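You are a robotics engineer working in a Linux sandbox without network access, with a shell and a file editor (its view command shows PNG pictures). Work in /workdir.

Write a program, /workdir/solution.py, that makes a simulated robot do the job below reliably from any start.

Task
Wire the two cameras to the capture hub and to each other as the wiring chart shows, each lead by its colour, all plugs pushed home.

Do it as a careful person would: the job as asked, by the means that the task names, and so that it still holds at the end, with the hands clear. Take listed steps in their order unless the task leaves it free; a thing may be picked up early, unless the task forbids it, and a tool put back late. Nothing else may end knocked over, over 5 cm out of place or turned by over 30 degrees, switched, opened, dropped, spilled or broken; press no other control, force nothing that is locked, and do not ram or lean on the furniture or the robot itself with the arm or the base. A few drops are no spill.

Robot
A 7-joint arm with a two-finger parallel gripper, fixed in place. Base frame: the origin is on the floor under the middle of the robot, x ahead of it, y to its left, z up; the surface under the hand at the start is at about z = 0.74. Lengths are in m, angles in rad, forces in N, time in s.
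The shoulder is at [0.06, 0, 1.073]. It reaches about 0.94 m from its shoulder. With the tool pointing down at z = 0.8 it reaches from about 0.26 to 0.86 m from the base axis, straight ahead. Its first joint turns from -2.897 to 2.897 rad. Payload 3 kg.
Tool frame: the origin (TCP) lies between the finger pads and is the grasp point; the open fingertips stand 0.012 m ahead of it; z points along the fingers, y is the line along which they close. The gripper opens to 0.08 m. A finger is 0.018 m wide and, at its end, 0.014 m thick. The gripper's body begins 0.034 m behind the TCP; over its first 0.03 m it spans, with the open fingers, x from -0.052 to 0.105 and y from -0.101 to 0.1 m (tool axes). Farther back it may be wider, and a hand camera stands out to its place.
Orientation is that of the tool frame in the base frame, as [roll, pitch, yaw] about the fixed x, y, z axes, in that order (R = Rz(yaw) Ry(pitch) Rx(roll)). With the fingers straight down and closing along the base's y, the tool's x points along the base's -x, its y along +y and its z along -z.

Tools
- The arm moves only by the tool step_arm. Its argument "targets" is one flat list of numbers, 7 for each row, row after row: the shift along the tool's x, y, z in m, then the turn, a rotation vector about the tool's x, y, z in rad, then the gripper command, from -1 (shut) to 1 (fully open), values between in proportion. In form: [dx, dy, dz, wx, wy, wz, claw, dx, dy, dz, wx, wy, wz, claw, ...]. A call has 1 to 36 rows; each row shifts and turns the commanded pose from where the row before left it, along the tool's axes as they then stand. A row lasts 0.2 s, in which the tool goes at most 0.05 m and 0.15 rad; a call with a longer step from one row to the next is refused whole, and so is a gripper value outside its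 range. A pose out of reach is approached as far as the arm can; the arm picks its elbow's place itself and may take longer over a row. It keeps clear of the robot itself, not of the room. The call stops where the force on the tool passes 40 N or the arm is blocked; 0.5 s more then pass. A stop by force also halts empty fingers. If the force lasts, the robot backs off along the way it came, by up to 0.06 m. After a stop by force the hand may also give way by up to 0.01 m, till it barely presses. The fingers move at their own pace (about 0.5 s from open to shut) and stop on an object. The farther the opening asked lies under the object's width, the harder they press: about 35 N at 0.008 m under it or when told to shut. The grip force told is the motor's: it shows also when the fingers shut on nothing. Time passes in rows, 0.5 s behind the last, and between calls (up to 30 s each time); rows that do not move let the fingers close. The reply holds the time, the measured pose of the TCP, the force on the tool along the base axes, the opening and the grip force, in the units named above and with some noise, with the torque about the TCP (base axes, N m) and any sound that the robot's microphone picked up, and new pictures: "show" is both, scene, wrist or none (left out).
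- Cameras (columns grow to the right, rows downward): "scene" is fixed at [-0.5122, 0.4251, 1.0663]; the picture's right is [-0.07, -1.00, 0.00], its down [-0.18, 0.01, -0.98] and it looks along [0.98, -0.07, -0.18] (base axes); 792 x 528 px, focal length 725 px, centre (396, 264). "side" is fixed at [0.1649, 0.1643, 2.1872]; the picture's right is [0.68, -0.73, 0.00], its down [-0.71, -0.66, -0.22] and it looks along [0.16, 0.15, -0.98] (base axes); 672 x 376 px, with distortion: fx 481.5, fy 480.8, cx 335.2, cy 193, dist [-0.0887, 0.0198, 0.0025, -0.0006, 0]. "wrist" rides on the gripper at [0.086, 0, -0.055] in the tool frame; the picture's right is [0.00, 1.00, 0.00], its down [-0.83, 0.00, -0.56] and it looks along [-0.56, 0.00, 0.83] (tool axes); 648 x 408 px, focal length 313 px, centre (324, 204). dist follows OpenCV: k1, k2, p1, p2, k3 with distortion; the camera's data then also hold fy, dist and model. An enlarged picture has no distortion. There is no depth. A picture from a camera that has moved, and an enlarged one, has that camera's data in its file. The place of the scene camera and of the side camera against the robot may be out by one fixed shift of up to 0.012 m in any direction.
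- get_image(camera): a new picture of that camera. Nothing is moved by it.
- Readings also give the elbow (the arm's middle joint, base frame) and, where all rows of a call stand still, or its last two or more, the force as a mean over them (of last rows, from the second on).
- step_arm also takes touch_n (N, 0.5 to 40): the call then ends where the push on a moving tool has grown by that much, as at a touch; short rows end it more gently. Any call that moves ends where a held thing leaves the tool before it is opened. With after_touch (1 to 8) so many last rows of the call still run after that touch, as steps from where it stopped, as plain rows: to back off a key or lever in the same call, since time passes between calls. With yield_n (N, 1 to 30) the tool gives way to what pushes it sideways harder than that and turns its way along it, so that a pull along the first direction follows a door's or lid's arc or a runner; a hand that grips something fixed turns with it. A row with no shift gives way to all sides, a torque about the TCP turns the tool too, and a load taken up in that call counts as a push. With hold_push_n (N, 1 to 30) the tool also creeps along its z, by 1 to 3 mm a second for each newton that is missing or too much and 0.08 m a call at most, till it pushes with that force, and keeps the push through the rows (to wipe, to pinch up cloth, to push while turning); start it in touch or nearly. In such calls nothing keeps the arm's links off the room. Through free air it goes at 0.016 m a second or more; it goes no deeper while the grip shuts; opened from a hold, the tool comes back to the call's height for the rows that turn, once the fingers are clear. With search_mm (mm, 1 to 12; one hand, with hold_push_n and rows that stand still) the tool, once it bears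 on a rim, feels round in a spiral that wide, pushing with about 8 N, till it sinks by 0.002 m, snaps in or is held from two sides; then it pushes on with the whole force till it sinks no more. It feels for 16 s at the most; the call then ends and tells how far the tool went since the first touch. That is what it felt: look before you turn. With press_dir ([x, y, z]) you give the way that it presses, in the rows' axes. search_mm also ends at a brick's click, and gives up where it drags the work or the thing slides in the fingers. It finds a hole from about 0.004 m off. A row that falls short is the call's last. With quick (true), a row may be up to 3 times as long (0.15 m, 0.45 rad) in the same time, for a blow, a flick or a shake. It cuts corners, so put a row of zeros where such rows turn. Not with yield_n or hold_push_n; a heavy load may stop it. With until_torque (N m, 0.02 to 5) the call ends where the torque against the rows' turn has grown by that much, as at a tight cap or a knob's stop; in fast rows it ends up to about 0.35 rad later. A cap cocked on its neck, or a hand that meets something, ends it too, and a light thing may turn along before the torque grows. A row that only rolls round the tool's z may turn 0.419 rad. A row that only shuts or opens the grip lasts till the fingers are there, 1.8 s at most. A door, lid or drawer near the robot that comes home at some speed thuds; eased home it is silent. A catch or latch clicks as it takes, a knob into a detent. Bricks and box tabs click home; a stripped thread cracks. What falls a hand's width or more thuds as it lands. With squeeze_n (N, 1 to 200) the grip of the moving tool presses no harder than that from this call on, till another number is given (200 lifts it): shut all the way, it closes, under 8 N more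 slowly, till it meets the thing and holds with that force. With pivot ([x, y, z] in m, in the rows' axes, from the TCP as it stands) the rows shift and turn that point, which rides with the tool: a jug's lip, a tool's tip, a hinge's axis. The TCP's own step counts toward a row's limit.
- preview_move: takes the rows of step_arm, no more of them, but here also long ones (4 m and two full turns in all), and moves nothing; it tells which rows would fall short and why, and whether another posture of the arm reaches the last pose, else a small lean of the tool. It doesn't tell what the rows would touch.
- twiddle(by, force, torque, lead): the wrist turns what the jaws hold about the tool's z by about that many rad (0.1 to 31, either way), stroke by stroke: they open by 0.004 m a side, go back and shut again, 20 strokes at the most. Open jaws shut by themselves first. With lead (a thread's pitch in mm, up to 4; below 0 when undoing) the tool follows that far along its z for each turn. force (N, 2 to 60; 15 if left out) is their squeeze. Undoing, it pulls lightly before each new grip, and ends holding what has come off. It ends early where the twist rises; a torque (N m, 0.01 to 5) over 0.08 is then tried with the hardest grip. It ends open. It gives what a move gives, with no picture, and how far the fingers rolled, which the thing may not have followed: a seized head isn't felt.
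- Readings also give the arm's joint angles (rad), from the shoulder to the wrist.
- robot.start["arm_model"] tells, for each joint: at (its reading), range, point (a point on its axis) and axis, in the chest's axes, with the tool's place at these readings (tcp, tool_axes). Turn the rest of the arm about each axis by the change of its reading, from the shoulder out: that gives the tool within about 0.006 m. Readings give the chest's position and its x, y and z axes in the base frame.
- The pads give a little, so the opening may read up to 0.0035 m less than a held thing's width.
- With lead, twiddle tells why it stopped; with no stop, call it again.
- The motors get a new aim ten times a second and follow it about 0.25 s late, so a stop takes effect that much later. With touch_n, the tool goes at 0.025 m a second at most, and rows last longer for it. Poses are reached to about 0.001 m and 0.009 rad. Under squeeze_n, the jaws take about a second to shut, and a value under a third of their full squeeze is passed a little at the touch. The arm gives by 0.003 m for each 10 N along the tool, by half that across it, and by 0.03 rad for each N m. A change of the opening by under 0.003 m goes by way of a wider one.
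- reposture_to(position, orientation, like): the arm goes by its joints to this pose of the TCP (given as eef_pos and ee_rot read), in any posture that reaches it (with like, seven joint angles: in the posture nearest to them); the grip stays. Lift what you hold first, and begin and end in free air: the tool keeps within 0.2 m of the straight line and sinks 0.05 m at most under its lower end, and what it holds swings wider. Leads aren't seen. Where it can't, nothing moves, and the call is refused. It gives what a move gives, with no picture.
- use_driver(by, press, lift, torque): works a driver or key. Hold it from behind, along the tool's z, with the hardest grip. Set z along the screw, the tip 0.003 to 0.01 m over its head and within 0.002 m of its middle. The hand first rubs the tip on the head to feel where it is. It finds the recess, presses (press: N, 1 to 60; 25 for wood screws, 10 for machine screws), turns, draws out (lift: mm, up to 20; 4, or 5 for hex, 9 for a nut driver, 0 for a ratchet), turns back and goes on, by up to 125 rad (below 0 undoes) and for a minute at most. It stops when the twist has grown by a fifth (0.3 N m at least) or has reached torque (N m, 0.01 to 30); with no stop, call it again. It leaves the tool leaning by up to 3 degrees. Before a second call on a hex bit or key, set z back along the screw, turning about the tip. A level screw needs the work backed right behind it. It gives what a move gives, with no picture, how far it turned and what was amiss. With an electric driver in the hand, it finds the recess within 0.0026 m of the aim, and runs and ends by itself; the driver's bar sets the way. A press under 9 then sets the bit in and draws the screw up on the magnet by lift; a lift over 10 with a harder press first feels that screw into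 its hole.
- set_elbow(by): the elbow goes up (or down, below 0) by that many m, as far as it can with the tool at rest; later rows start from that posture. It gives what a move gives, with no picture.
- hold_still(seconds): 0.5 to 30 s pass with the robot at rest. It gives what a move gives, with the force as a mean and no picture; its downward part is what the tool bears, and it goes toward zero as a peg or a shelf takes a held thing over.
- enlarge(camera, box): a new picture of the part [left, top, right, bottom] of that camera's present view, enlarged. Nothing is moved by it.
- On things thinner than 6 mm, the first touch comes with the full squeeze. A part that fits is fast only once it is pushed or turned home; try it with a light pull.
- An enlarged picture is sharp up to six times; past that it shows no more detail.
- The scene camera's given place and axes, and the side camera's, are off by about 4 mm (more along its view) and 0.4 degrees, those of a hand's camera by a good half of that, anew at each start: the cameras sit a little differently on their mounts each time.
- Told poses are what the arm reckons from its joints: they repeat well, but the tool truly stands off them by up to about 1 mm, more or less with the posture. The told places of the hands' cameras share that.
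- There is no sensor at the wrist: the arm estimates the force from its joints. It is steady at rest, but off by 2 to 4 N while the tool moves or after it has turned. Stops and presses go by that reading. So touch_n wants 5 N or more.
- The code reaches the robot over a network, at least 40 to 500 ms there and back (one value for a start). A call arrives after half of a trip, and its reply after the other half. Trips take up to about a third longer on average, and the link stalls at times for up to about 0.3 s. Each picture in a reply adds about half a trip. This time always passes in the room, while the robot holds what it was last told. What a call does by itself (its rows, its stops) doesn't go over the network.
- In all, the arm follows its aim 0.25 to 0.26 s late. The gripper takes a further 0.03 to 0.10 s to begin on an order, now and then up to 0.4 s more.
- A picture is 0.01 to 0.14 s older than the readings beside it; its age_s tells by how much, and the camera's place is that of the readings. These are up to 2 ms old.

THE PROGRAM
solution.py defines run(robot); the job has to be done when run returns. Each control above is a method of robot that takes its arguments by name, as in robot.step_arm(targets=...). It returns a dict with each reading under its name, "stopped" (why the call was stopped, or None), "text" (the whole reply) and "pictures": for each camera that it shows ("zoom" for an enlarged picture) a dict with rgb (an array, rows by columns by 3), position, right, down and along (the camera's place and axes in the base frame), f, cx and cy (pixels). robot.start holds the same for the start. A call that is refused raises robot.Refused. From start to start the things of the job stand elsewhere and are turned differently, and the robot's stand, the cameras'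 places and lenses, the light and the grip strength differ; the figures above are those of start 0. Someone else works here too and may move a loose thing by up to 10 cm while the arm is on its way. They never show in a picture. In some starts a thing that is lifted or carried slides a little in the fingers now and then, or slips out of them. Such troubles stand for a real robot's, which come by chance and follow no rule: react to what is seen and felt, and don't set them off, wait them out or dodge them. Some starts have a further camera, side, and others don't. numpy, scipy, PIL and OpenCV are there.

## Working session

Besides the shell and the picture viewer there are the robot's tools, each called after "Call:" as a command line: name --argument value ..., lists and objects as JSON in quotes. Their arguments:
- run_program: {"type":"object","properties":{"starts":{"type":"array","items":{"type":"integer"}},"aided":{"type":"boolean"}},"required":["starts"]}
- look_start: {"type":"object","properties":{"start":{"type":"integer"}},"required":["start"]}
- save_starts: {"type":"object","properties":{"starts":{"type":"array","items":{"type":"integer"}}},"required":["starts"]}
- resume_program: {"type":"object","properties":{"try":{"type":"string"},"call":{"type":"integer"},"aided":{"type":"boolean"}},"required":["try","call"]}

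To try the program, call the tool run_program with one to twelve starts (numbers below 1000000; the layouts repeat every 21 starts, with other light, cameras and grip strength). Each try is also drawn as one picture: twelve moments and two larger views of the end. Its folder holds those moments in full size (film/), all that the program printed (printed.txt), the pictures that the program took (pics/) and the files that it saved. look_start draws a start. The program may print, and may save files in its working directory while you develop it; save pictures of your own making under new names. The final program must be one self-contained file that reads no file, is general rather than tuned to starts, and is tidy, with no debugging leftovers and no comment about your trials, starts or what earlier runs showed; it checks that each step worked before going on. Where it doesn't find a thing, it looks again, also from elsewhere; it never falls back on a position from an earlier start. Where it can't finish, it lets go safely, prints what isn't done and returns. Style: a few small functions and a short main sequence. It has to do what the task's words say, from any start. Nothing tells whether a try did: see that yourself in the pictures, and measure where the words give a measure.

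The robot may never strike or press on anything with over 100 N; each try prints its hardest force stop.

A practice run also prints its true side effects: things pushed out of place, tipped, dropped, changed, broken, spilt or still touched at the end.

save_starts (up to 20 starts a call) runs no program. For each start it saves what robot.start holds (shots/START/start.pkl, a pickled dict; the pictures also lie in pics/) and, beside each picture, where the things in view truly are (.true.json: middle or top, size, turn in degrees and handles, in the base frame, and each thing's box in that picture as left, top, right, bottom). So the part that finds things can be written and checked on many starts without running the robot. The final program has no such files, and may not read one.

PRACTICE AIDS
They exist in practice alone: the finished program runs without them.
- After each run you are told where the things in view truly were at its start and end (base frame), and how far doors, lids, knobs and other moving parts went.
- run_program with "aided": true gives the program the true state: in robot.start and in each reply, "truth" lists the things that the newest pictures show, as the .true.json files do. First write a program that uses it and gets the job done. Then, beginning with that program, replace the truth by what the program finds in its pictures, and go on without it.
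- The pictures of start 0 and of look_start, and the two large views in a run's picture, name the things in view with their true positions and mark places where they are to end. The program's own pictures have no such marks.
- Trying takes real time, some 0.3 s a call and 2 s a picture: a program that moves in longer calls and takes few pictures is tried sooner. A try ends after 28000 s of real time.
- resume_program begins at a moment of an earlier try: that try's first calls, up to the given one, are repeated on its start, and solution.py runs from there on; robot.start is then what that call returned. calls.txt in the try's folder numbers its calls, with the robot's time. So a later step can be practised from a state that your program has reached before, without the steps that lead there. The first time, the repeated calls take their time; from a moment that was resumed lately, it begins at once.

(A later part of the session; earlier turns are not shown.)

View /workdir/tmp/a.png

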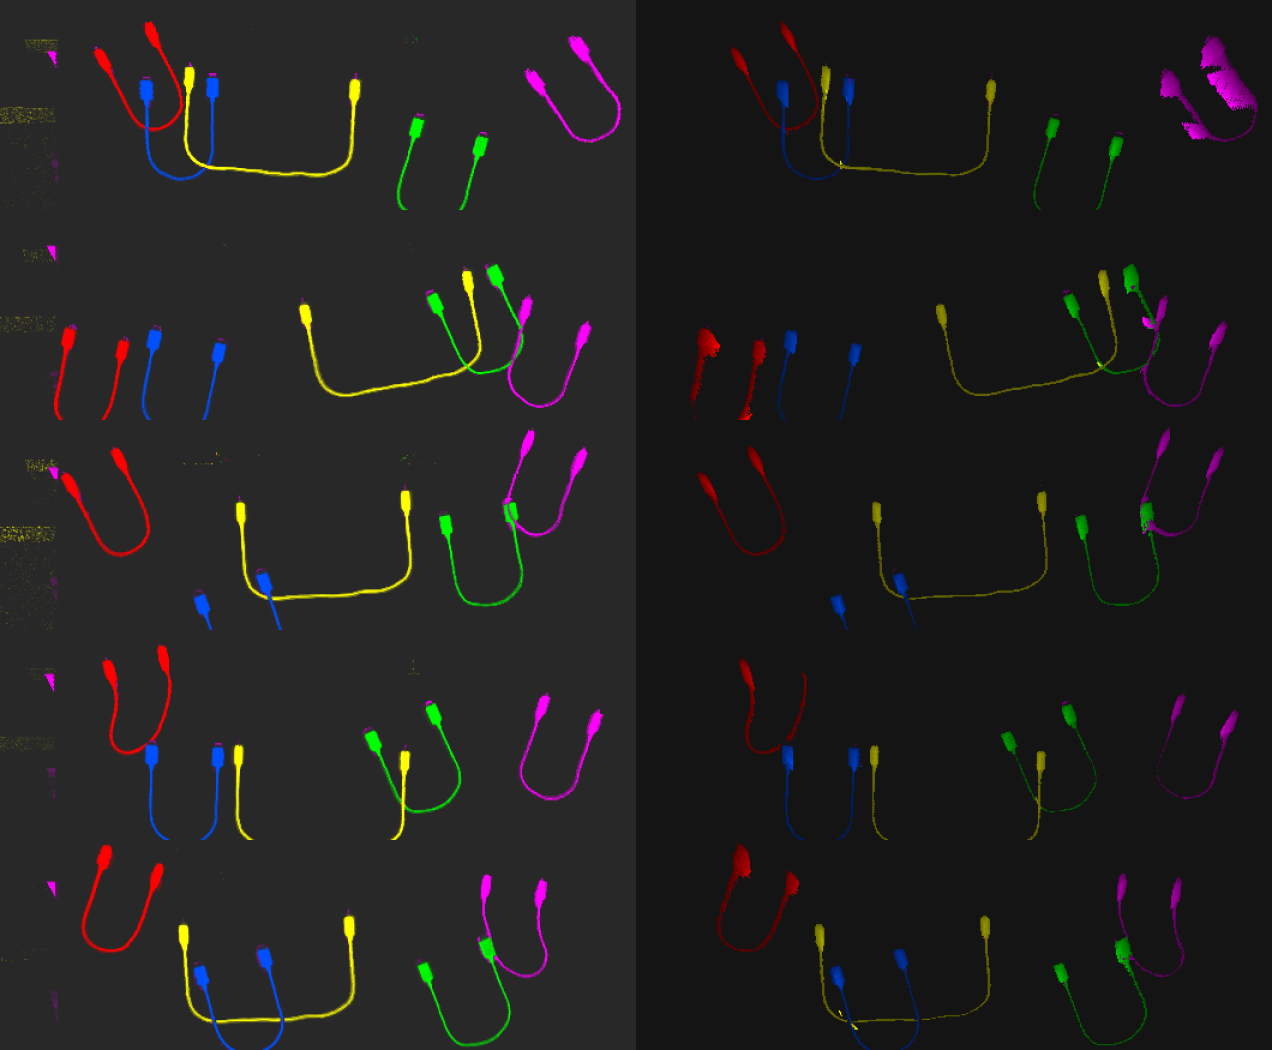

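```bash
cd /workdir; wc -l src/*; cat build.sh; cat src/a_base.py src/b_view.py
```

```text
  154 src/a_base.py
  162 src/b_view.py
   99 src/c_arm.py
  104 src/d_rig.py
   77 src/dev.py
  125 src/e_leads.py
  120 src/f_plan.py
  199 src/g_work.py
 1040 total
#!/bin/bash
# ./build.sh [dev] [extra.py]
cd /workdir
cat src/[a-z]_*.py > solution.py
if [ "$1" = dev ]; then cat src/dev.py >> solution.py; fi
if [ -n "$2" ]; then cat "$2" >> solution.py; fi
python -m py_compile solution.py && wc -l solution.py
"""Wires the two cameras and the capture hub as the wiring chart shows.

A pose is [x, y, z, yaw, pitch, roll] in the rig's frame: the origin lies on the bench
under the middle of the hub's face, x points into the devices, y left, z up.
A plug's own frame sits in the middle of its body, x toward the tip. The hand's own frame
sits at the TCP, x away from the wrist camera, z from the fingertips toward the wrist.
"""
from collections import Counter, namedtuple
from functools import cached_property
from itertools import combinations, permutations, product

import cv2
import numpy as np
from scipy import ndimage
from scipy.spatial.transform import Rotation

MM, DEG = 0.001, np.pi / 180
BENCH_Z = 0.74
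COLOURS = ("red", "green", "blue", "yellow", "black")

# The plugs, the devices (boxes from their low to their high corner) and the sockets from left to right.
Kind = namedtuple("Kind", "name width tip hole cable")
POWER = Kind("power", 13 * MM, 9 * MM, (3.5 * MM, 3.5 * MM), 0.29)
DATA = Kind("data", 18 * MM, 9 * MM, (6.8 * MM, 3.0 * MM), 0.29)
SYNC = Kind("sync", 13 * MM, 14 * MM, (2.4 * MM, 2.4 * MM), 0.5)
BODY_LENGTH, BODY_HEIGHT, RELIEF_LENGTH = 30 * MM, 12 * MM, 10 * MM
DEVICES = np.array([[[0, 130, 36], [120, 230, 74]], [[0, -94, 0], [107, 94, 74]],
                    [[0, -230, 36], [120, -130, 74]]]) * MM
CHART_ZONE = np.array([[[85 + 0.4 * z, -310, z], [400, 310, z + 50]] for z in range(0, 300, 50)]) * MM
Socket = namedtuple("Socket", "device kind y")
SOCKETS = [Socket(device, kind, y * MM) for device, kind, y in (
    ("camera A", POWER, 213), ("camera A", DATA, 180), ("camera A", SYNC, 147),
    ("the hub", POWER, 66), ("the hub", DATA, 22), ("the hub", DATA, -22), ("the hub", POWER, -66),
    ("camera B", POWER, -147), ("camera B", DATA, -180), ("camera B", SYNC, -213))]
SOCKET_Z = 50 * MM

# The robot.
SHOULDER = np.array([0.06, 0, 1.073])
TOOL_AXES = np.diag([-1.0, 1.0, -1.0])
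WIDE_OPEN, FINGER_WIDTH, FINGER_THICKNESS, FINGERTIP = 80 * MM, 18 * MM, 14 * MM, 12 * MM
TRAVEL_Z, CARRY_Z = 112 * MM, 70 * MM


class Trouble(Exception):
    """A step did not work out."""


# ---------------------------------------------------------------- geometry

def pose(x=0.0, y=0.0, z=0.0, yaw=0.0, pitch=0.0, roll=0.0):
    return np.array([x, y, z, yaw, pitch, roll], float)


def axes(p):
    (cy, cp, cr), (sy, sp, sr) = np.cos(p[3:]), np.sin(p[3:])
    return np.array([[cy * cp, cy * sp * sr - sy * cr, cy * sp * cr + sy * sr],
                     [sy * cp, sy * sp * sr + cy * cr, sy * sp * cr - cy * sr],
                     [-sp, cp * sr, cp * cr]])


def as_pose(position, R):
    return pose(*position, np.arctan2(R[1, 0], R[0, 0]), -np.arcsin(np.clip(R[2, 0], -1, 1)),
                np.arctan2(R[2, 1], R[2, 2]))


def place(p, points):
    """Points given in the frame p, in the frame that p is given in."""
    return np.asarray(points) @ axes(p).T + p[:3]


def local(p, points):
    return (np.asarray(points) - p[:3]) @ axes(p)


def compose(a, b):
    return as_pose(place(a, b[:3]), axes(a) @ axes(b))


def invert(p):
    return as_pose(local(p, np.zeros(3)), axes(p).T)


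def level(p, z=0.0):
    return pose(p[0], p[1], z, p[3])


def raised(p, z):
    return pose(p[0], p[1], z, *p[3:])


def distance(a, b):
    return np.linalg.norm(np.subtract(a[:2], b[:2]))


def wrap(angle, period=2 * np.pi):
    return (angle + period / 2) % period - period / 2


def lattice(*lines):
    return np.stack(np.meshgrid(*lines, indexing="ij"), -1)


def block(low, high, step=np.inf):
    """Points filling a box at most step apart; its corners alone without a step."""
    counts = np.maximum(np.ceil(np.abs(np.subtract(high, low)) / step), np.not_equal(low, high)).astype(int) + 1
    return lattice(*map(np.linspace, low, high, counts)).reshape(-1, 3)


def ring(x, radius):
    angles = np.linspace(0, 2 * np.pi, 20, endpoint=False)
    return np.stack([np.full(20, x), radius * np.cos(angles), radius * np.sin(angles)], 1)


def both_sides(points, opening):
    return [(points + [0, opening / 2, 0]) * [1, side, 1] for side in (1, -1)]


def plug_shape(kind):
    """The convex parts of a plug: its rounded body and its strain relief."""
    radius = 1.8 * MM
    half = np.array([BODY_LENGTH, kind.width, BODY_HEIGHT]) / 2
    ball = block([-1] * 3, [1] * 3, 0.5)
    ball = ball[np.abs(ball).max(1) == 1]
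    ball *= radius / np.linalg.norm(ball, axis=1, keepdims=True)
    body = np.vstack([c + ball[(ball * c >= 0).all(1)] for c in block(radius - half, half - radius)])
    return [body, np.vstack([ring(-half[0], 4 * MM), ring(-half[0] - RELIEF_LENGTH, 2.7 * MM)])]


def hole_shape(socket):
    w, h = socket.kind.hole
    return (block([0, -w, -h], [0, w, h]) if socket.kind is DATA else ring(0, w)) + [0, socket.y, SOCKET_Z]


def home(socket):
    """The pose of a plug that is pushed home."""
    return pose(-BODY_LENGTH / 2, socket.y, SOCKET_Z)


def pad_shape(opening):
    back, top = block([-8.75, -0.2, -8.6], [-8.75, 9.4, 6]), block([-8.75, 0.3, 6], [8.75, 7.9, 6.3])
    return both_sides(back * MM, opening) + both_sides(top * MM, opening)


def finger_shape(opening, step=np.inf):
    tip = block([-9, 0, -12], [9, 14, 7], step / MM)
    root = block([-10, 8, 7], [10, 15, 35], step / MM)
    root[:, 1] += np.minimum(root[:, 2] - 7, 18) * np.where(root[:, 1] > 11, 0.7, 0.25)
    return both_sides(tip * MM, opening) + both_sides(root * MM, opening)


HAND_UNDERSIDE = MM * np.vstack([block([-22, -101, 35], [22, 101, 35], 9), block([-30, -35, 35], [30, 35, 35], 15),
                                 block([30, -14, 47], [54, 14, 47], 12), block([-98, -13, 53], [-30, 13, 53], 13),
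                                 block([-114, -13, 75], [-114, 13, 75])])
FINGER = np.vstack(finger_shape(0, 8 * MM))


# ---------------------------------------------------------------- pictures

class View:
    """A picture of the wrist camera, placed in the rig's frame."""

    def __init__(self, picture, arm):
        self.rgb = picture["rgb"].astype(np.float32) / np.float32(arm.white)
        self.grey = self.rgb.mean(2)
        self.hand, self.opening, self.obstacles = arm.hand, arm.opening, arm.obstacles()
        self.eye = local(arm.frame, picture["position"]) + axes(self.hand) @ arm.mount_error
        self.axes = axes(arm.frame).T @ np.array([picture[k] for k in ("right", "down", "along")]).T
        self.f, self.centre = picture["f"], np.array([picture["cx"], picture["cy"]]) - 0.5

    def project(self, points):
        """Pixels and depths of points."""
        p = (np.asarray(points) - self.eye) @ self.axes
        depth = np.maximum(p[..., 2], 1e-3)
        return self.centre + self.f * p[..., :2] / depth[..., None], depth

    def sample(self, image, pixels):
        """The image's values at these pixels; NaN outside of it."""
        return ndimage.map_coordinates(image, np.moveaxis(pixels[..., ::-1], -1, 0), order=1, cval=np.nan)

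    def at(self, image, points):
        return self.sample(image, self.project(points)[0])

    def covered_by(self, parts, margin):
        mask = np.zeros(self.grey.shape, np.uint8)
        for part in parts:
            pixels, depth = self.project(part)
            if depth.min() > 5 * MM:
                cv2.fillConvexPoly(mask, cv2.convexHull(np.round(pixels).astype(np.int32)), 1)
        return cv2.dilate(mask, np.ones((2 * margin + 1,) * 2, np.uint8)) > 0

    def closed(self, image, size):
        """The image with its dips filled that are narrower than size on the bench."""
        return cv2.morphologyEx(image, cv2.MORPH_CLOSE, np.ones((int(size * self.f / self.eye[2]) | 1,) * 2, np.uint8))

    def contrast(self, colour):
        """An image that is high on things of this colour and drops at their edges."""
        r, g, b = np.moveaxis(self.rgb, 2, 0)
        if colour == "black":
            return -0.6 * self.rgb.max(2)
        return {"red": r - np.maximum(g, b), "green": g - np.maximum(r, b),
                "blue": b - np.maximum(r, g), "yellow": np.minimum(r, g) - b}[colour]

    @cached_property
    def tints(self):
        """Per pixel and colour, from 0 to 1, how surely that colour shows; NaN where a lead would be hidden."""
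        value = self.rgb.max(2)
        shares = np.dstack([self.contrast(c) / (value + 12) for c in COLOURS[:-1]])
        strongest = shares.max(2, keepdims=True)
        ground = self.closed(cv2.blur(self.rgb.min(2), (3, 3)), 34 * MM)
        darkness = value / (ground + 1)
        # A black plug's top may gleam, but its rim stays dark.
        black = ramp(darkness, 0.64, 0.46) * ramp(strongest[..., 0], 0.2, 0.1)
        black = np.maximum(black, self.closed(black, 14 * MM) * ramp(darkness, 0.85, 0.75) * (strongest[..., 0] < 0.1))
        whole_rig = block(DEVICES.min((0, 1)), DEVICES.max((0, 1)))
        black[(ground < 0.45 * np.percentile(value, 80)) | self.covered_by([whole_rig], 2)] = np.nan
        tints = np.dstack([ramp(shares, 0.13, 0.33) * (shares == strongest), black])
        tints[self.covered_by([place(self.hand, p) for p in finger_shape(self.opening)], 4)] = np.nan
        tints[self.covered_by([block(*box) for box in self.obstacles], 2)] = np.nan
        tints[[0, -1]] = tints[:, [0, -1]] = np.nan
        return tints

    def tints_at(self, points):
        pixels = np.clip(self.project(points)[0] + 0.5, 0, np.subtract(self.grey.shape[::-1], 1)).astype(int)
        return self.tints[pixels[..., 1], pixels[..., 0]]


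def ramp(values, zero_at, one_at):
    return np.clip((values - zero_at) / (one_at - zero_at), 0, 1)


def by_colour(stack):
    return dict(zip(COLOURS, np.moveaxis(stack, -1, 0)))


def shows(views, points):
    """For each colour, from 0 to 1, how surely a lead is at these points: two views see it, none sees bare bench."""
    seen = np.array([view.tints_at(points) for view in views])
    not_bare = np.fmin.reduce(np.maximum(seen, np.fmax.reduce(seen, -1, keepdims=True)))
    return by_colour(np.fmin(np.sort(np.nan_to_num(seen), 0)[-2], not_bare))


def silhouette(view, parts, at):
    """Points on the outline of convex parts as the view sees them, and the outline's normals."""
    hulls = []
    for part in parts:
        pixels = view.project(place(at, part))[0]
        order = cv2.convexHull(pixels.astype(np.float32), returnPoints=False)[:, 0]
        sides = np.roll(pixels[order], -1, 0) - pixels[order]
        lengths = np.linalg.norm(sides, axis=1) + 1e-9
        hulls.append((part[order], pixels[order], sides[:, ::-1] * [1, -1] / lengths[:, None], lengths))
    found = []
    for corners, _, normals, lengths in hulls:
        ends = np.cumsum(lengths)
        along = (np.arange(60) + 0.5) / 60 * ends[-1]
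        k = np.searchsorted(ends, along)
        share = ((ends[k] - along) / lengths[k])[:, None]
        points = share * corners[k] + (1 - share) * np.roll(corners, -1, 0)[k]
        pixels = view.project(place(at, points))[0]
        keep = ~np.any([(((pixels[:, None] - c) * n).sum(2) < -0.3).all(1) for _, c, n, _ in hulls], 0)
        found.append((points[keep], normals[k][keep]))
    return [np.vstack(column) for column in zip(*found)]


def find_edges(view, image, points, normals, reach):
    """For each point, the pixel within reach along its normal where the image drops most, and by how much."""
    pixels, depth = view.project(points)
    scale = view.f / np.median(depth)
    span = max(reach * scale, 2.0)
    steps = np.arange(-span - 1, span + 1.01, 0.5)
    profile = view.sample(image, pixels[:, None] + steps[:, None] * normals[:, None])
    drop = np.nan_to_num(profile[:, :-4] - profile[:, 4:])
    best = np.argmax(drop * (1 - 0.5 * (steps[2:-2] / span) ** 2), 1)
    weights = np.maximum(drop, 1e-6) ** 2 * (np.abs(np.arange(drop.shape[1]) - best[:, None]) <= 2)
    offset = (weights * steps[2:-2]).sum(1) / weights.sum(1)
    shown = np.isfinite(profile[:, len(steps) // 2])
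    return pixels + offset[:, None] * normals, np.where(shown, drop[np.arange(len(best)), best], np.nan), scale


def fit(parts, views, colour, guess, slack, reach, start=pose()):
    """Fits the outline of convex parts to edges in the views.

    slack tells how far the pose is expected to lie from guess, in guess's own axes; the search
    begins start away from it. Returns the pose and the share of the outline that lies on an edge.
    """
    images = [cv2.GaussianBlur(v.contrast(colour) / (np.median(v.grey[::4, ::4]) + 20), (0, 0), 1.0) for v in views]

    def misses(change):
        at = compose(guess, change)
        return np.concatenate([((v.project(place(at, p))[0] - e) * n).sum(1) / s for v, p, n, e, _, s in matches])

    change = start
    for span in np.geomspace(reach, 0.6 * MM, 6):
        matches, at = [], compose(guess, change)
        for view, image in zip(views, images):
            points, normals = silhouette(view, parts, at)
            matches.append((view, points, normals, *find_edges(view, image, place(at, points), normals, span)))
        strength = np.concatenate([m[4] for m in matches])
        weight = np.clip(np.nan_to_num(strength) / 0.04, 0, 1)
        for _ in range(2):
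            error = misses(change)
            slope = np.stack([(misses(change + 1e-5 * e) - error) / 1e-5 for e in np.eye(6)], 1)
            trust = weight / (1 + (3 * error / span) ** 2) / (1.2 * MM) ** 2
            change = change - np.linalg.solve(slope.T * trust @ slope + np.diag(slack ** -2.0),
                                              slope.T * trust @ error + change / slack ** 2)
    on_edge = (weight > 0.5) & (np.abs(misses(change)) < 0.4 * MM)
    return compose(guess, change), on_edge.sum() / max(np.isfinite(strength).sum(), 50)


def best_fit(parts, views, colour, guess, slack, reach, starts, enough):
    """The best of fits begun at several starts; the first that is good enough ends the search."""
    fits = []
    for start in starts:
        fits.append(fit(parts, views, colour, guess, slack, reach, start))
        if fits[-1][1] > enough:
            break
    return max(fits, key=lambda found: found[1])
```

```bash
cd /workdir; cat src/c_arm.py src/d_rig.py
```

```text
# ---------------------------------------------------------------- the arm

class Arm:
    """Moves the hand and takes pictures, all in the rig's frame."""

    def __init__(self, robot):
        self.robot, self.reply, self.claw = robot, robot.start, 1.0
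        self.frame, self.mount_error, self.white = pose(z=BENCH_Z), np.zeros(3), np.ones(3)
        self.seated, self.heard = set(), ""

    @property
    def hand(self):
        tool = Rotation.from_euler("xyz", self.reply["ee_rot"]).as_matrix()
        return compose(invert(self.frame), as_pose(self.reply["eef_pos"], tool @ TOOL_AXES))

    @property
    def opening(self):
        return self.reply["width"]

    def obstacles(self):
        """The boxes round the devices and the seated plugs."""
        plugs = [[[-BODY_LENGTH - RELIEF_LENGTH, s.y - s.kind.width / 2, SOCKET_Z - BODY_HEIGHT / 2],
                  [0, s.y + s.kind.width / 2, SOCKET_Z + BODY_HEIGHT / 2]] for s in self.seated]
        return np.array([*DEVICES, *plugs])

    def stretch(self, hand):
        """How far the arm has to stretch for this pose: under 0 with ease, over 1 not at all."""
        up = axes(hand)[:, 2]
        wrist = hand[:3] + 0.207 * up - local(self.frame, SHOULDER)
        bearing = np.arctan2(wrist[1], wrist[0])
        if not -112 * DEG < hand[3] - bearing < 190 * DEG or abs(hand[3]) > 155 * DEG:
            return np.inf
        outward = wrist - up * (wrist @ up)
        return (np.linalg.norm(wrist - 0.088 * outward / np.linalg.norm(outward)) - 0.67) / 0.033

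    def fits(self, hand, opening, margin=4 * MM):
        """Whether the hand can come down to this pose without touching the rig or the chart."""
        if self.stretch(hand) > 1:
            return False
        points = place(hand, np.vstack([HAND_UNDERSIDE, FINGER + np.sign(FINGER + 1e-9) * [0, opening / 2, 0]]))
        boxes = np.vstack([self.obstacles(), CHART_ZONE])[:, :, None]
        inside = (points[:, :2] > boxes[:, 0, :, :2] - margin).all(2) & (points < boxes[:, 1] + margin).all(2)
        return not inside.any()

    def within_reach(self, hand):
        """The pose, drawn toward the shoulder till the open hand can go there."""
        inward = pose(*local(self.frame, SHOULDER)[:2] - hand[:2])
        nearer = (hand + share * inward for share in np.arange(0, 0.5, 0.01))
        return next((p for p in nearer if self.fits(p, WIDE_OPEN)), hand)

    def step(self, rows, **options):
        """Runs rows of shifts and turns along the hand's own axes; tells why they were stopped, if so."""
        targets = [float(v) for row in rows for v in (*TOOL_AXES @ row[:3], *TOOL_AXES @ row[3:], self.claw)]
        self.reply = self.robot.step_arm(targets=targets, **options)
        self.heard += "".join(line for line in self.reply["text"].splitlines() if line.startswith("heard"))
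        return self.reply["stopped"]

    def rows(self, goals, pace):
        path = [self.hand]
        for goal in goals:
            change = goal - path[-1]
            count = int(max(np.linalg.norm(change[:3]) / 0.045, np.abs(change[3:]).sum() / 0.14) / pace) + 1
            path += [*np.linspace(path[-1], goal, count + 1)[1:], goal]
        return [np.r_[local(a, b[:3]), Rotation.from_matrix(axes(a).T @ axes(b)).as_rotvec()]
                for a, b in zip(path, path[1:])]

    def move(self, *goals, pace=1.0):
        rows = self.rows(goals, pace)
        for first in range(0, len(rows), 36):
            if self.step(rows[first:first + 36]):
                raise Trouble(f"the hand was stopped ({self.reply['stopped']})")

    def feel(self, goal):
        """Moves slowly to goal or to a touch on the way; tells how far from goal it ended."""
        self.step(self.rows([goal], 0.07)[:36], touch_n=12)
        return np.linalg.norm(goal[:3] - self.hand[:3])

    def travel(self, goal, *further):
        """Goes to goal above everything on the bench, and on from there."""
        over = [raised(p, TRAVEL_Z) for p in (self.hand, goal) if p[2] < TRAVEL_Z - 3 * MM]
        self.move(*over, goal, *further)

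    def aim_jaws(self, opening):
        """Sets the opening that the jaws take on during the next move."""
        self.claw = float(np.clip(2 * opening / WIDE_OPEN - 1, -1, 1))

    def jaws(self, opening):
        self.aim_jaws(opening)
        self.step(np.zeros((4, 6)))

    def look(self, box=None):
        reply = self.robot.enlarge(camera="wrist", box=box) if box else self.robot.get_image(camera="wrist")
        return View(reply["pictures"]["zoom" if box else "wrist"], self)

    def look_from(self, hand, box=None):
        self.travel(hand)
        return self.look(box)


# ---------------------------------------------------------------- the rig and its chart

BETWEEN_FINGERS, MIDDLE_OF_PICTURE = [216, 262, 432, 398], [162, 102, 486, 306]


def rig_template(step):
    """The brightness of the devices' tops, and where it counts."""
    x, y = np.moveaxis(np.abs(lattice(np.arange(0, 0.12, step), np.arange(-0.23, 0.23, step)) + step / 2), 2, 0)
    camera, hub = y > 0.13, (y < 0.093) & (x < 0.106)
    letters = (np.abs(y - 0.18) < 0.014) & (np.abs(x - 0.05) < 0.03)
    name = (y < 0.063) & (np.abs(x - 0.035) < 0.007)
    return np.select([letters, camera, name], [0.3, 1.0, 0.7], 0.2).astype(np.float32), np.float32(camera | hub)


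def match_rig(view, guess):
    """The pose near guess where the view looks most like the three devices, and the likeness."""
    image = np.log(view.grey + 10)
    for step, span, turns in ((4 * MM, 0.28, np.arange(-30, 31, 3)), (2 * MM, 0.02, np.arange(-3, 3.1, 0.5))):
        template, mask = rig_template(step)
        grid = lattice(np.arange(-span, 0.12 + span, step) + step / 2, np.arange(-0.23 - span, 0.23 + span, step) + step / 2,
                       [DEVICES[0, 1, 2]])[:, :, 0]
        matches = []
        for turned in (guess + pose(yaw=turn * DEG) for turn in turns):
            top = np.nan_to_num(view.at(image, place(turned, grid)), nan=np.median(image))
            scores = cv2.matchTemplate(top, template, cv2.TM_CCOEFF_NORMED, mask=mask)
            scores = np.where(scores <= 1, scores, 0)
            shift = np.array(np.unravel_index(scores.argmax(), scores.shape)) * step - span
            matches.append((compose(turned, pose(*shift)), scores.max()))
        guess, likeness = max(matches, key=lambda match: match[1])
    return guess, likeness


def find_rig(arm):
    """Looks over the bench till the devices show; sets the arm's frame on them and the camera's white."""
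    for bearing in np.array([45, 20, 70, 95, 45, -5, -30]) * DEG:
        view = arm.look_from(compose(pose(yaw=bearing), pose(0.58, 0, 0.41)))
        rig, likeness = match_rig(view, compose(pose(yaw=bearing), pose(0.7)))
        if likeness > 0.75:
            bench = place(rig, block([-0.15, -0.25, 0], [-0.04, 0.25, 0], 0.01))
            white = np.array([np.nanmedian(view.at(view.rgb[..., k], bench)) for k in range(3)])
            arm.frame, arm.white = compose(arm.frame, rig), white / white.mean()
            return
    raise Trouble("the devices are not to be seen")


def calibrate_camera(arm):
    """Finds how the wrist camera sits on its mount, from where it sees the finger pads."""
    arm.aim_jaws(30 * MM)
    starts = [pose(0, y * MM, z * MM) for y, z in product((0, -4, 4), (0, -3, 3, -6, 6))]
    for y in (0.0, 0.08, -0.08, 0.16):
        view = arm.look_from(pose(-0.2, y, TRAVEL_Z, 0, 14 * DEG), BETWEEN_FINGERS)
        pads, quality = best_fit(pad_shape(view.opening), [view], "black", view.hand,
                                 pose(*[5 * MM] * 3, *[1e-4] * 3), 4 * MM, starts, 0.9)
        if quality > 0.55:
            arm.mount_error = -local(view.hand, pads[:3])
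            return
    raise Trouble("the finger pads are not to be made out")


def socket_views(arm, back):
    arm.aim_jaws(WIDE_OPEN)
    return [arm.look_from(pose(-back, device[:, 1].mean(), TRAVEL_Z), MIDDLE_OF_PICTURE) for device in DEVICES]


def locate_sockets(arm):
    """Sets the arm's frame and the camera's height exactly, by the holes of all the sockets."""
    starts = [pose(x * MM, y * MM) for x, y in product((0, -5, 5), repeat=2)]
    for back in (45 * MM, 60 * MM, 30 * MM):
        rig, quality = best_fit([hole_shape(s) for s in SOCKETS], socket_views(arm, back), "black", pose(),
                                pose(8 * MM, 8 * MM, 3 * MM, 2 * DEG, 1e-4, 1e-4), 5 * MM, starts, 0.6)
        if quality > 0.4:
            arm.frame = compose(arm.frame, level(rig))
            arm.mount_error[2] -= rig[2]
            return
    raise Trouble("the sockets are not to be made out")


def chart_marks(view):
    """The colours of the chart's row of plug marks from left to right, if the whole row shows."""
    marks = []
    for colour, tint in by_colour(view.tints).items():
        solid = cv2.morphologyEx(np.uint8(tint > 0.5), cv2.MORPH_OPEN, np.ones((8, 5), np.uint8))
        _, _, sizes, centres = cv2.connectedComponentsWithStats(solid)
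        marks += [(centre, colour) for centre, size in zip(centres, sizes) if size[2] < 20 and 9 < size[3] < 36]
    centres = np.array([centre for centre, _ in marks]).reshape(-1, 2)
    for a, b in combinations(centres, 2):
        along = (b - a) / np.linalg.norm(b - a)
        row = [mark for mark in marks if abs((mark[0] - a) @ [-along[1], along[0]]) < 4]
        colours = [colour for _, colour in sorted(row, key=lambda mark: -mark[0][0])]
        if sorted(colours) == sorted(2 * COLOURS):
            return colours
    return []


def read_chart(arm):
    """For each colour, its two sockets from left to right."""
    for x, y in ((-0.06, 0), (-0.06, 0.07), (-0.06, -0.07), (-0.11, 0), (-0.02, 0)):
        marks = chart_marks(arm.look_from(pose(x, y, 0.3, 0, -22 * DEG)))
        wiring = {colour: [s for s, mark in zip(SOCKETS, marks) if mark == colour] for colour in marks}
        if wiring and all(left.kind is right.kind for left, right in wiring.values()):
            return wiring
    raise Trouble("the chart is not to be read")
```

```bash
cd /workdir; cat src/e_leads.py
```

```text
# ---------------------------------------------------------------- finding the leads

CELL = 2 * MM
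BENCH_GRID = lattice(np.arange(-0.25, 0.1, CELL), np.arange(-0.53, 0.53, CELL), [BODY_HEIGHT / 2])[:, :, 0]
SURVEY_STATIONS = [pose(-0.235, 0.29, 0.27, 0, 3 * DEG), pose(-0.085, 0.16, 0.24, 0, 22 * DEG),
                   pose(-0.235, -0.02, 0.27, 0, 3 * DEG), pose(-0.085, -0.2, 0.24, 0, 22 * DEG),
                   pose(-0.235, -0.33, 0.27, 0, 3 * DEG)]
# For each colour, maps over BENCH_GRID: where the lead lies, and how high it reaches. Also the leads that lie on it.
Bench = namedtuple("Bench", "views flat height lying_on")


def cuts(top, low):
    """Whether one map's lead parts the other's in two."""
    pieces = ndimage.label(low > 0.4, np.ones((3, 3)))[0]
    covers = ndimage.label(ndimage.maximum_filter(top > 0.4, 5))[0]
    touching = (pieces > 0) & (covers > 0) & (np.bincount(pieces.ravel())[pieces] > 30)
    return len(set(zip(covers[touching], pieces[touching]))) > len(set(covers[touching]))


def survey(arm, aside=0.0):
    """Looks over the bench from several sides and maps the leads."""
    arm.aim_jaws(WIDE_OPEN)
    stations = SURVEY_STATIONS[::1 if arm.hand[1] > 0 else -1]
    views = [arm.look_from(arm.within_reach(station + pose(y=aside))) for station in stations]
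    seen = np.array([view.tints_at(BENCH_GRID) for view in views])
    weights = np.array([np.linalg.norm(BENCH_GRID - v.eye, axis=2, keepdims=True) ** -8 for v in views]) * (seen >= 0)
    flat = by_colour(np.float32((np.nan_to_num(seen) * weights).sum(0) / (weights.sum(0) + 1e-9)))
    height = {colour: 4 * MM * (flat[colour] < 0) for colour in COLOURS}
    for z in np.arange(3, 44, 4) * MM:
        for colour, there in shows(views, BENCH_GRID * [1, 1, 0] + [0, 0, z]).items():
            height[colour][there > 0.4] = z
    votes = {(a, b): sum(cuts(m[a], m[b]) for m in map(by_colour, seen)) for a, b in permutations(COLOURS, 2)}
    return Bench(views, flat, height, {b: [a for a in COLOURS if a != b and votes[a, b] > votes[b, a]] for b in COLOURS})


def look_up(image, points):
    """The values of a map over BENCH_GRID under these points."""
    cells = (np.asarray(points)[..., :2] - BENCH_GRID[0, 0, :2]) / CELL
    return ndimage.map_coordinates(image, np.moveaxis(cells, -1, 0), order=0)


def plug_kernel(kind, yaw):
    """Weights that favour a plug's body with a cable behind it and nothing of its colour beside it."""
    line = np.arange(-21, 22) * CELL
    x, y, _ = np.moveaxis(local(pose(yaw=yaw), lattice(line, line, [0])[:, :, 0]), 2, 0)
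    aside = np.abs(y) - kind.width / 2
    body = (np.abs(x) < 14 * MM) & (aside < -1 * MM)
    cable = (x < -15 * MM) & (x > -38 * MM) & (np.abs(y) < 2 * MM)
    flanks = (np.abs(x) < 20 * MM) & (aside > 3 * MM) & (aside < 7 * MM)
    shoulders = (np.abs(np.abs(x) - 26 * MM) < 5 * MM) & (np.abs(np.abs(y) - 8 * MM) < 2.5 * MM)
    return np.float32(sum(w * part / part.sum() for w, part in ((0.8, body), (0.2, cable), (-0.3, flanks), (-0.4, shoulders))))


def find_plugs(maps, colour, kind, count):
    """The rough poses of up to count loose plugs of this colour, from left to right."""
    yaws = np.arange(-180, 180, 12) * DEG
    scores = np.array([cv2.filter2D(maps[colour], -1, plug_kernel(kind, yaw)) for yaw in yaws])
    plugs = []
    while len(plugs) < count and scores.max() > 0.64:
        turn, row, column = np.unravel_index(scores.argmax(), scores.shape)
        plugs.append(pose(*BENCH_GRID[row, column], yaws[turn]))
        scores[:, (np.abs(local(plugs[-1], BENCH_GRID)[..., :2]) < [34 * MM, 12 * MM]).all(2)] = 0
    return sorted(plugs, key=lambda plug: -plug[1])


def close_views(arm, spot):
    """Three views of a spot on the bench, from different sides."""
    views = []
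    for x, y in ((-45, 62), (-45, -62), (25, 0)):
        hand = pose(spot[0] + x * MM, spot[1] + y * MM, TRAVEL_Z)
        inward = local(arm.frame, SHOULDER)[:2] - hand[:2]
        while not arm.fits(hand, WIDE_OPEN):
            hand[:2] += 0.01 * inward
        views.append(arm.look_from(hand))
    return views


def measure_plug(views, colour, kind, rough):
    """The exact pose of the plug that lies near rough."""
    starts = [pose(), pose(yaw=np.pi), pose(roll=0.7), pose(roll=-0.7), pose(z=6 * MM), pose(yaw=0.3), pose(yaw=-0.3),
              pose(z=3 * MM, roll=np.pi / 2)]
    slack = pose(10 * MM, 10 * MM, 6 * MM, 3.0, 0.3, 0.8)
    plug, quality = best_fit(plug_shape(kind), views, colour, rough, slack, 5 * MM, starts, 0.8)
    if quality < 0.4:
        raise Trouble(f"the {colour} plug is not where it was seen")
    plug[5] = wrap(plug[5], np.pi if kind is DATA else np.pi / 2)
    return plug


def trace_cable(views, colour, plug):
    """Poses along the cable behind a plug, 5 mm apart, each facing the plug."""
    spot = place(plug, [-BODY_LENGTH / 2 - RELIEF_LENGTH, 0, 0])
    choices = lattice(np.linspace(-0.3, 0.3, 7), np.linspace(-0.25, 0.25, 9), np.linspace(-0.4, 0.4, 5)).reshape(-1, 3)
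    kink, bend, slope = choices.T[:, :, None]
    yaw, path = plug[3], []
    while len(path) < 26:
        yaws = yaw + kink + bend * (np.arange(5) + 0.5)
        ahead = spot + 5 * MM * np.stack([-np.cos(yaws), -np.sin(yaws), slope + 0 * yaws], 2).cumsum(1)
        ahead[..., 2] = np.maximum(ahead[..., 2], 2 * MM)
        scores = shows(views, colour, ahead).mean(1) - np.abs(choices) @ [0.2, 0.2, 0] - 0.1 * choices[:, 2]
        best = scores.argmax()
        if scores[best] < 0.25:
            break
        spot, yaw = ahead[best, 0], yaws[best, 0] + bend[best, 0] / 2
        path.append(pose(*spot, wrap(yaw)))
    return path


def is_covered(views, colour, kind, plug):
    """Whether another lead lies across the plug or hangs over it."""
    above = block([-22 * MM, -4 * MM, 7 * MM], [BODY_LENGTH / 2 + kind.tip, 4 * MM, 40 * MM], 2 * MM)
    points = place(level(plug, plug[2]), above)
    return sum((shows(views, other, points) > 0.6).sum() for other in COLOURS if other != colour) > 4


def crowding(views, colour, hand, opening):
    """How much of the leads is in the way of fingers that come down to hand; 1 for a cable under both tips."""
    half = opening / 2 + FINGER_THICKNESS + 1 * MM
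    zone = lattice(np.arange(-11, 12, 2) * MM, np.arange(-half, half, 2 * MM), np.array([2.5, 8, 13, 19, 25, 31]) * MM)
    points = place(level(hand), zone)
    under_tips = np.abs(zone[..., 1]) > opening / 2
    taken = np.any([(shows(views, c, points) > 0.6) & (under_tips | (c != colour)) for c in COLOURS], 0)
    return (taken * np.where(under_tips, 1, 2) * [1, 0, 4, 4, 2, 2]).sum() / 50
```

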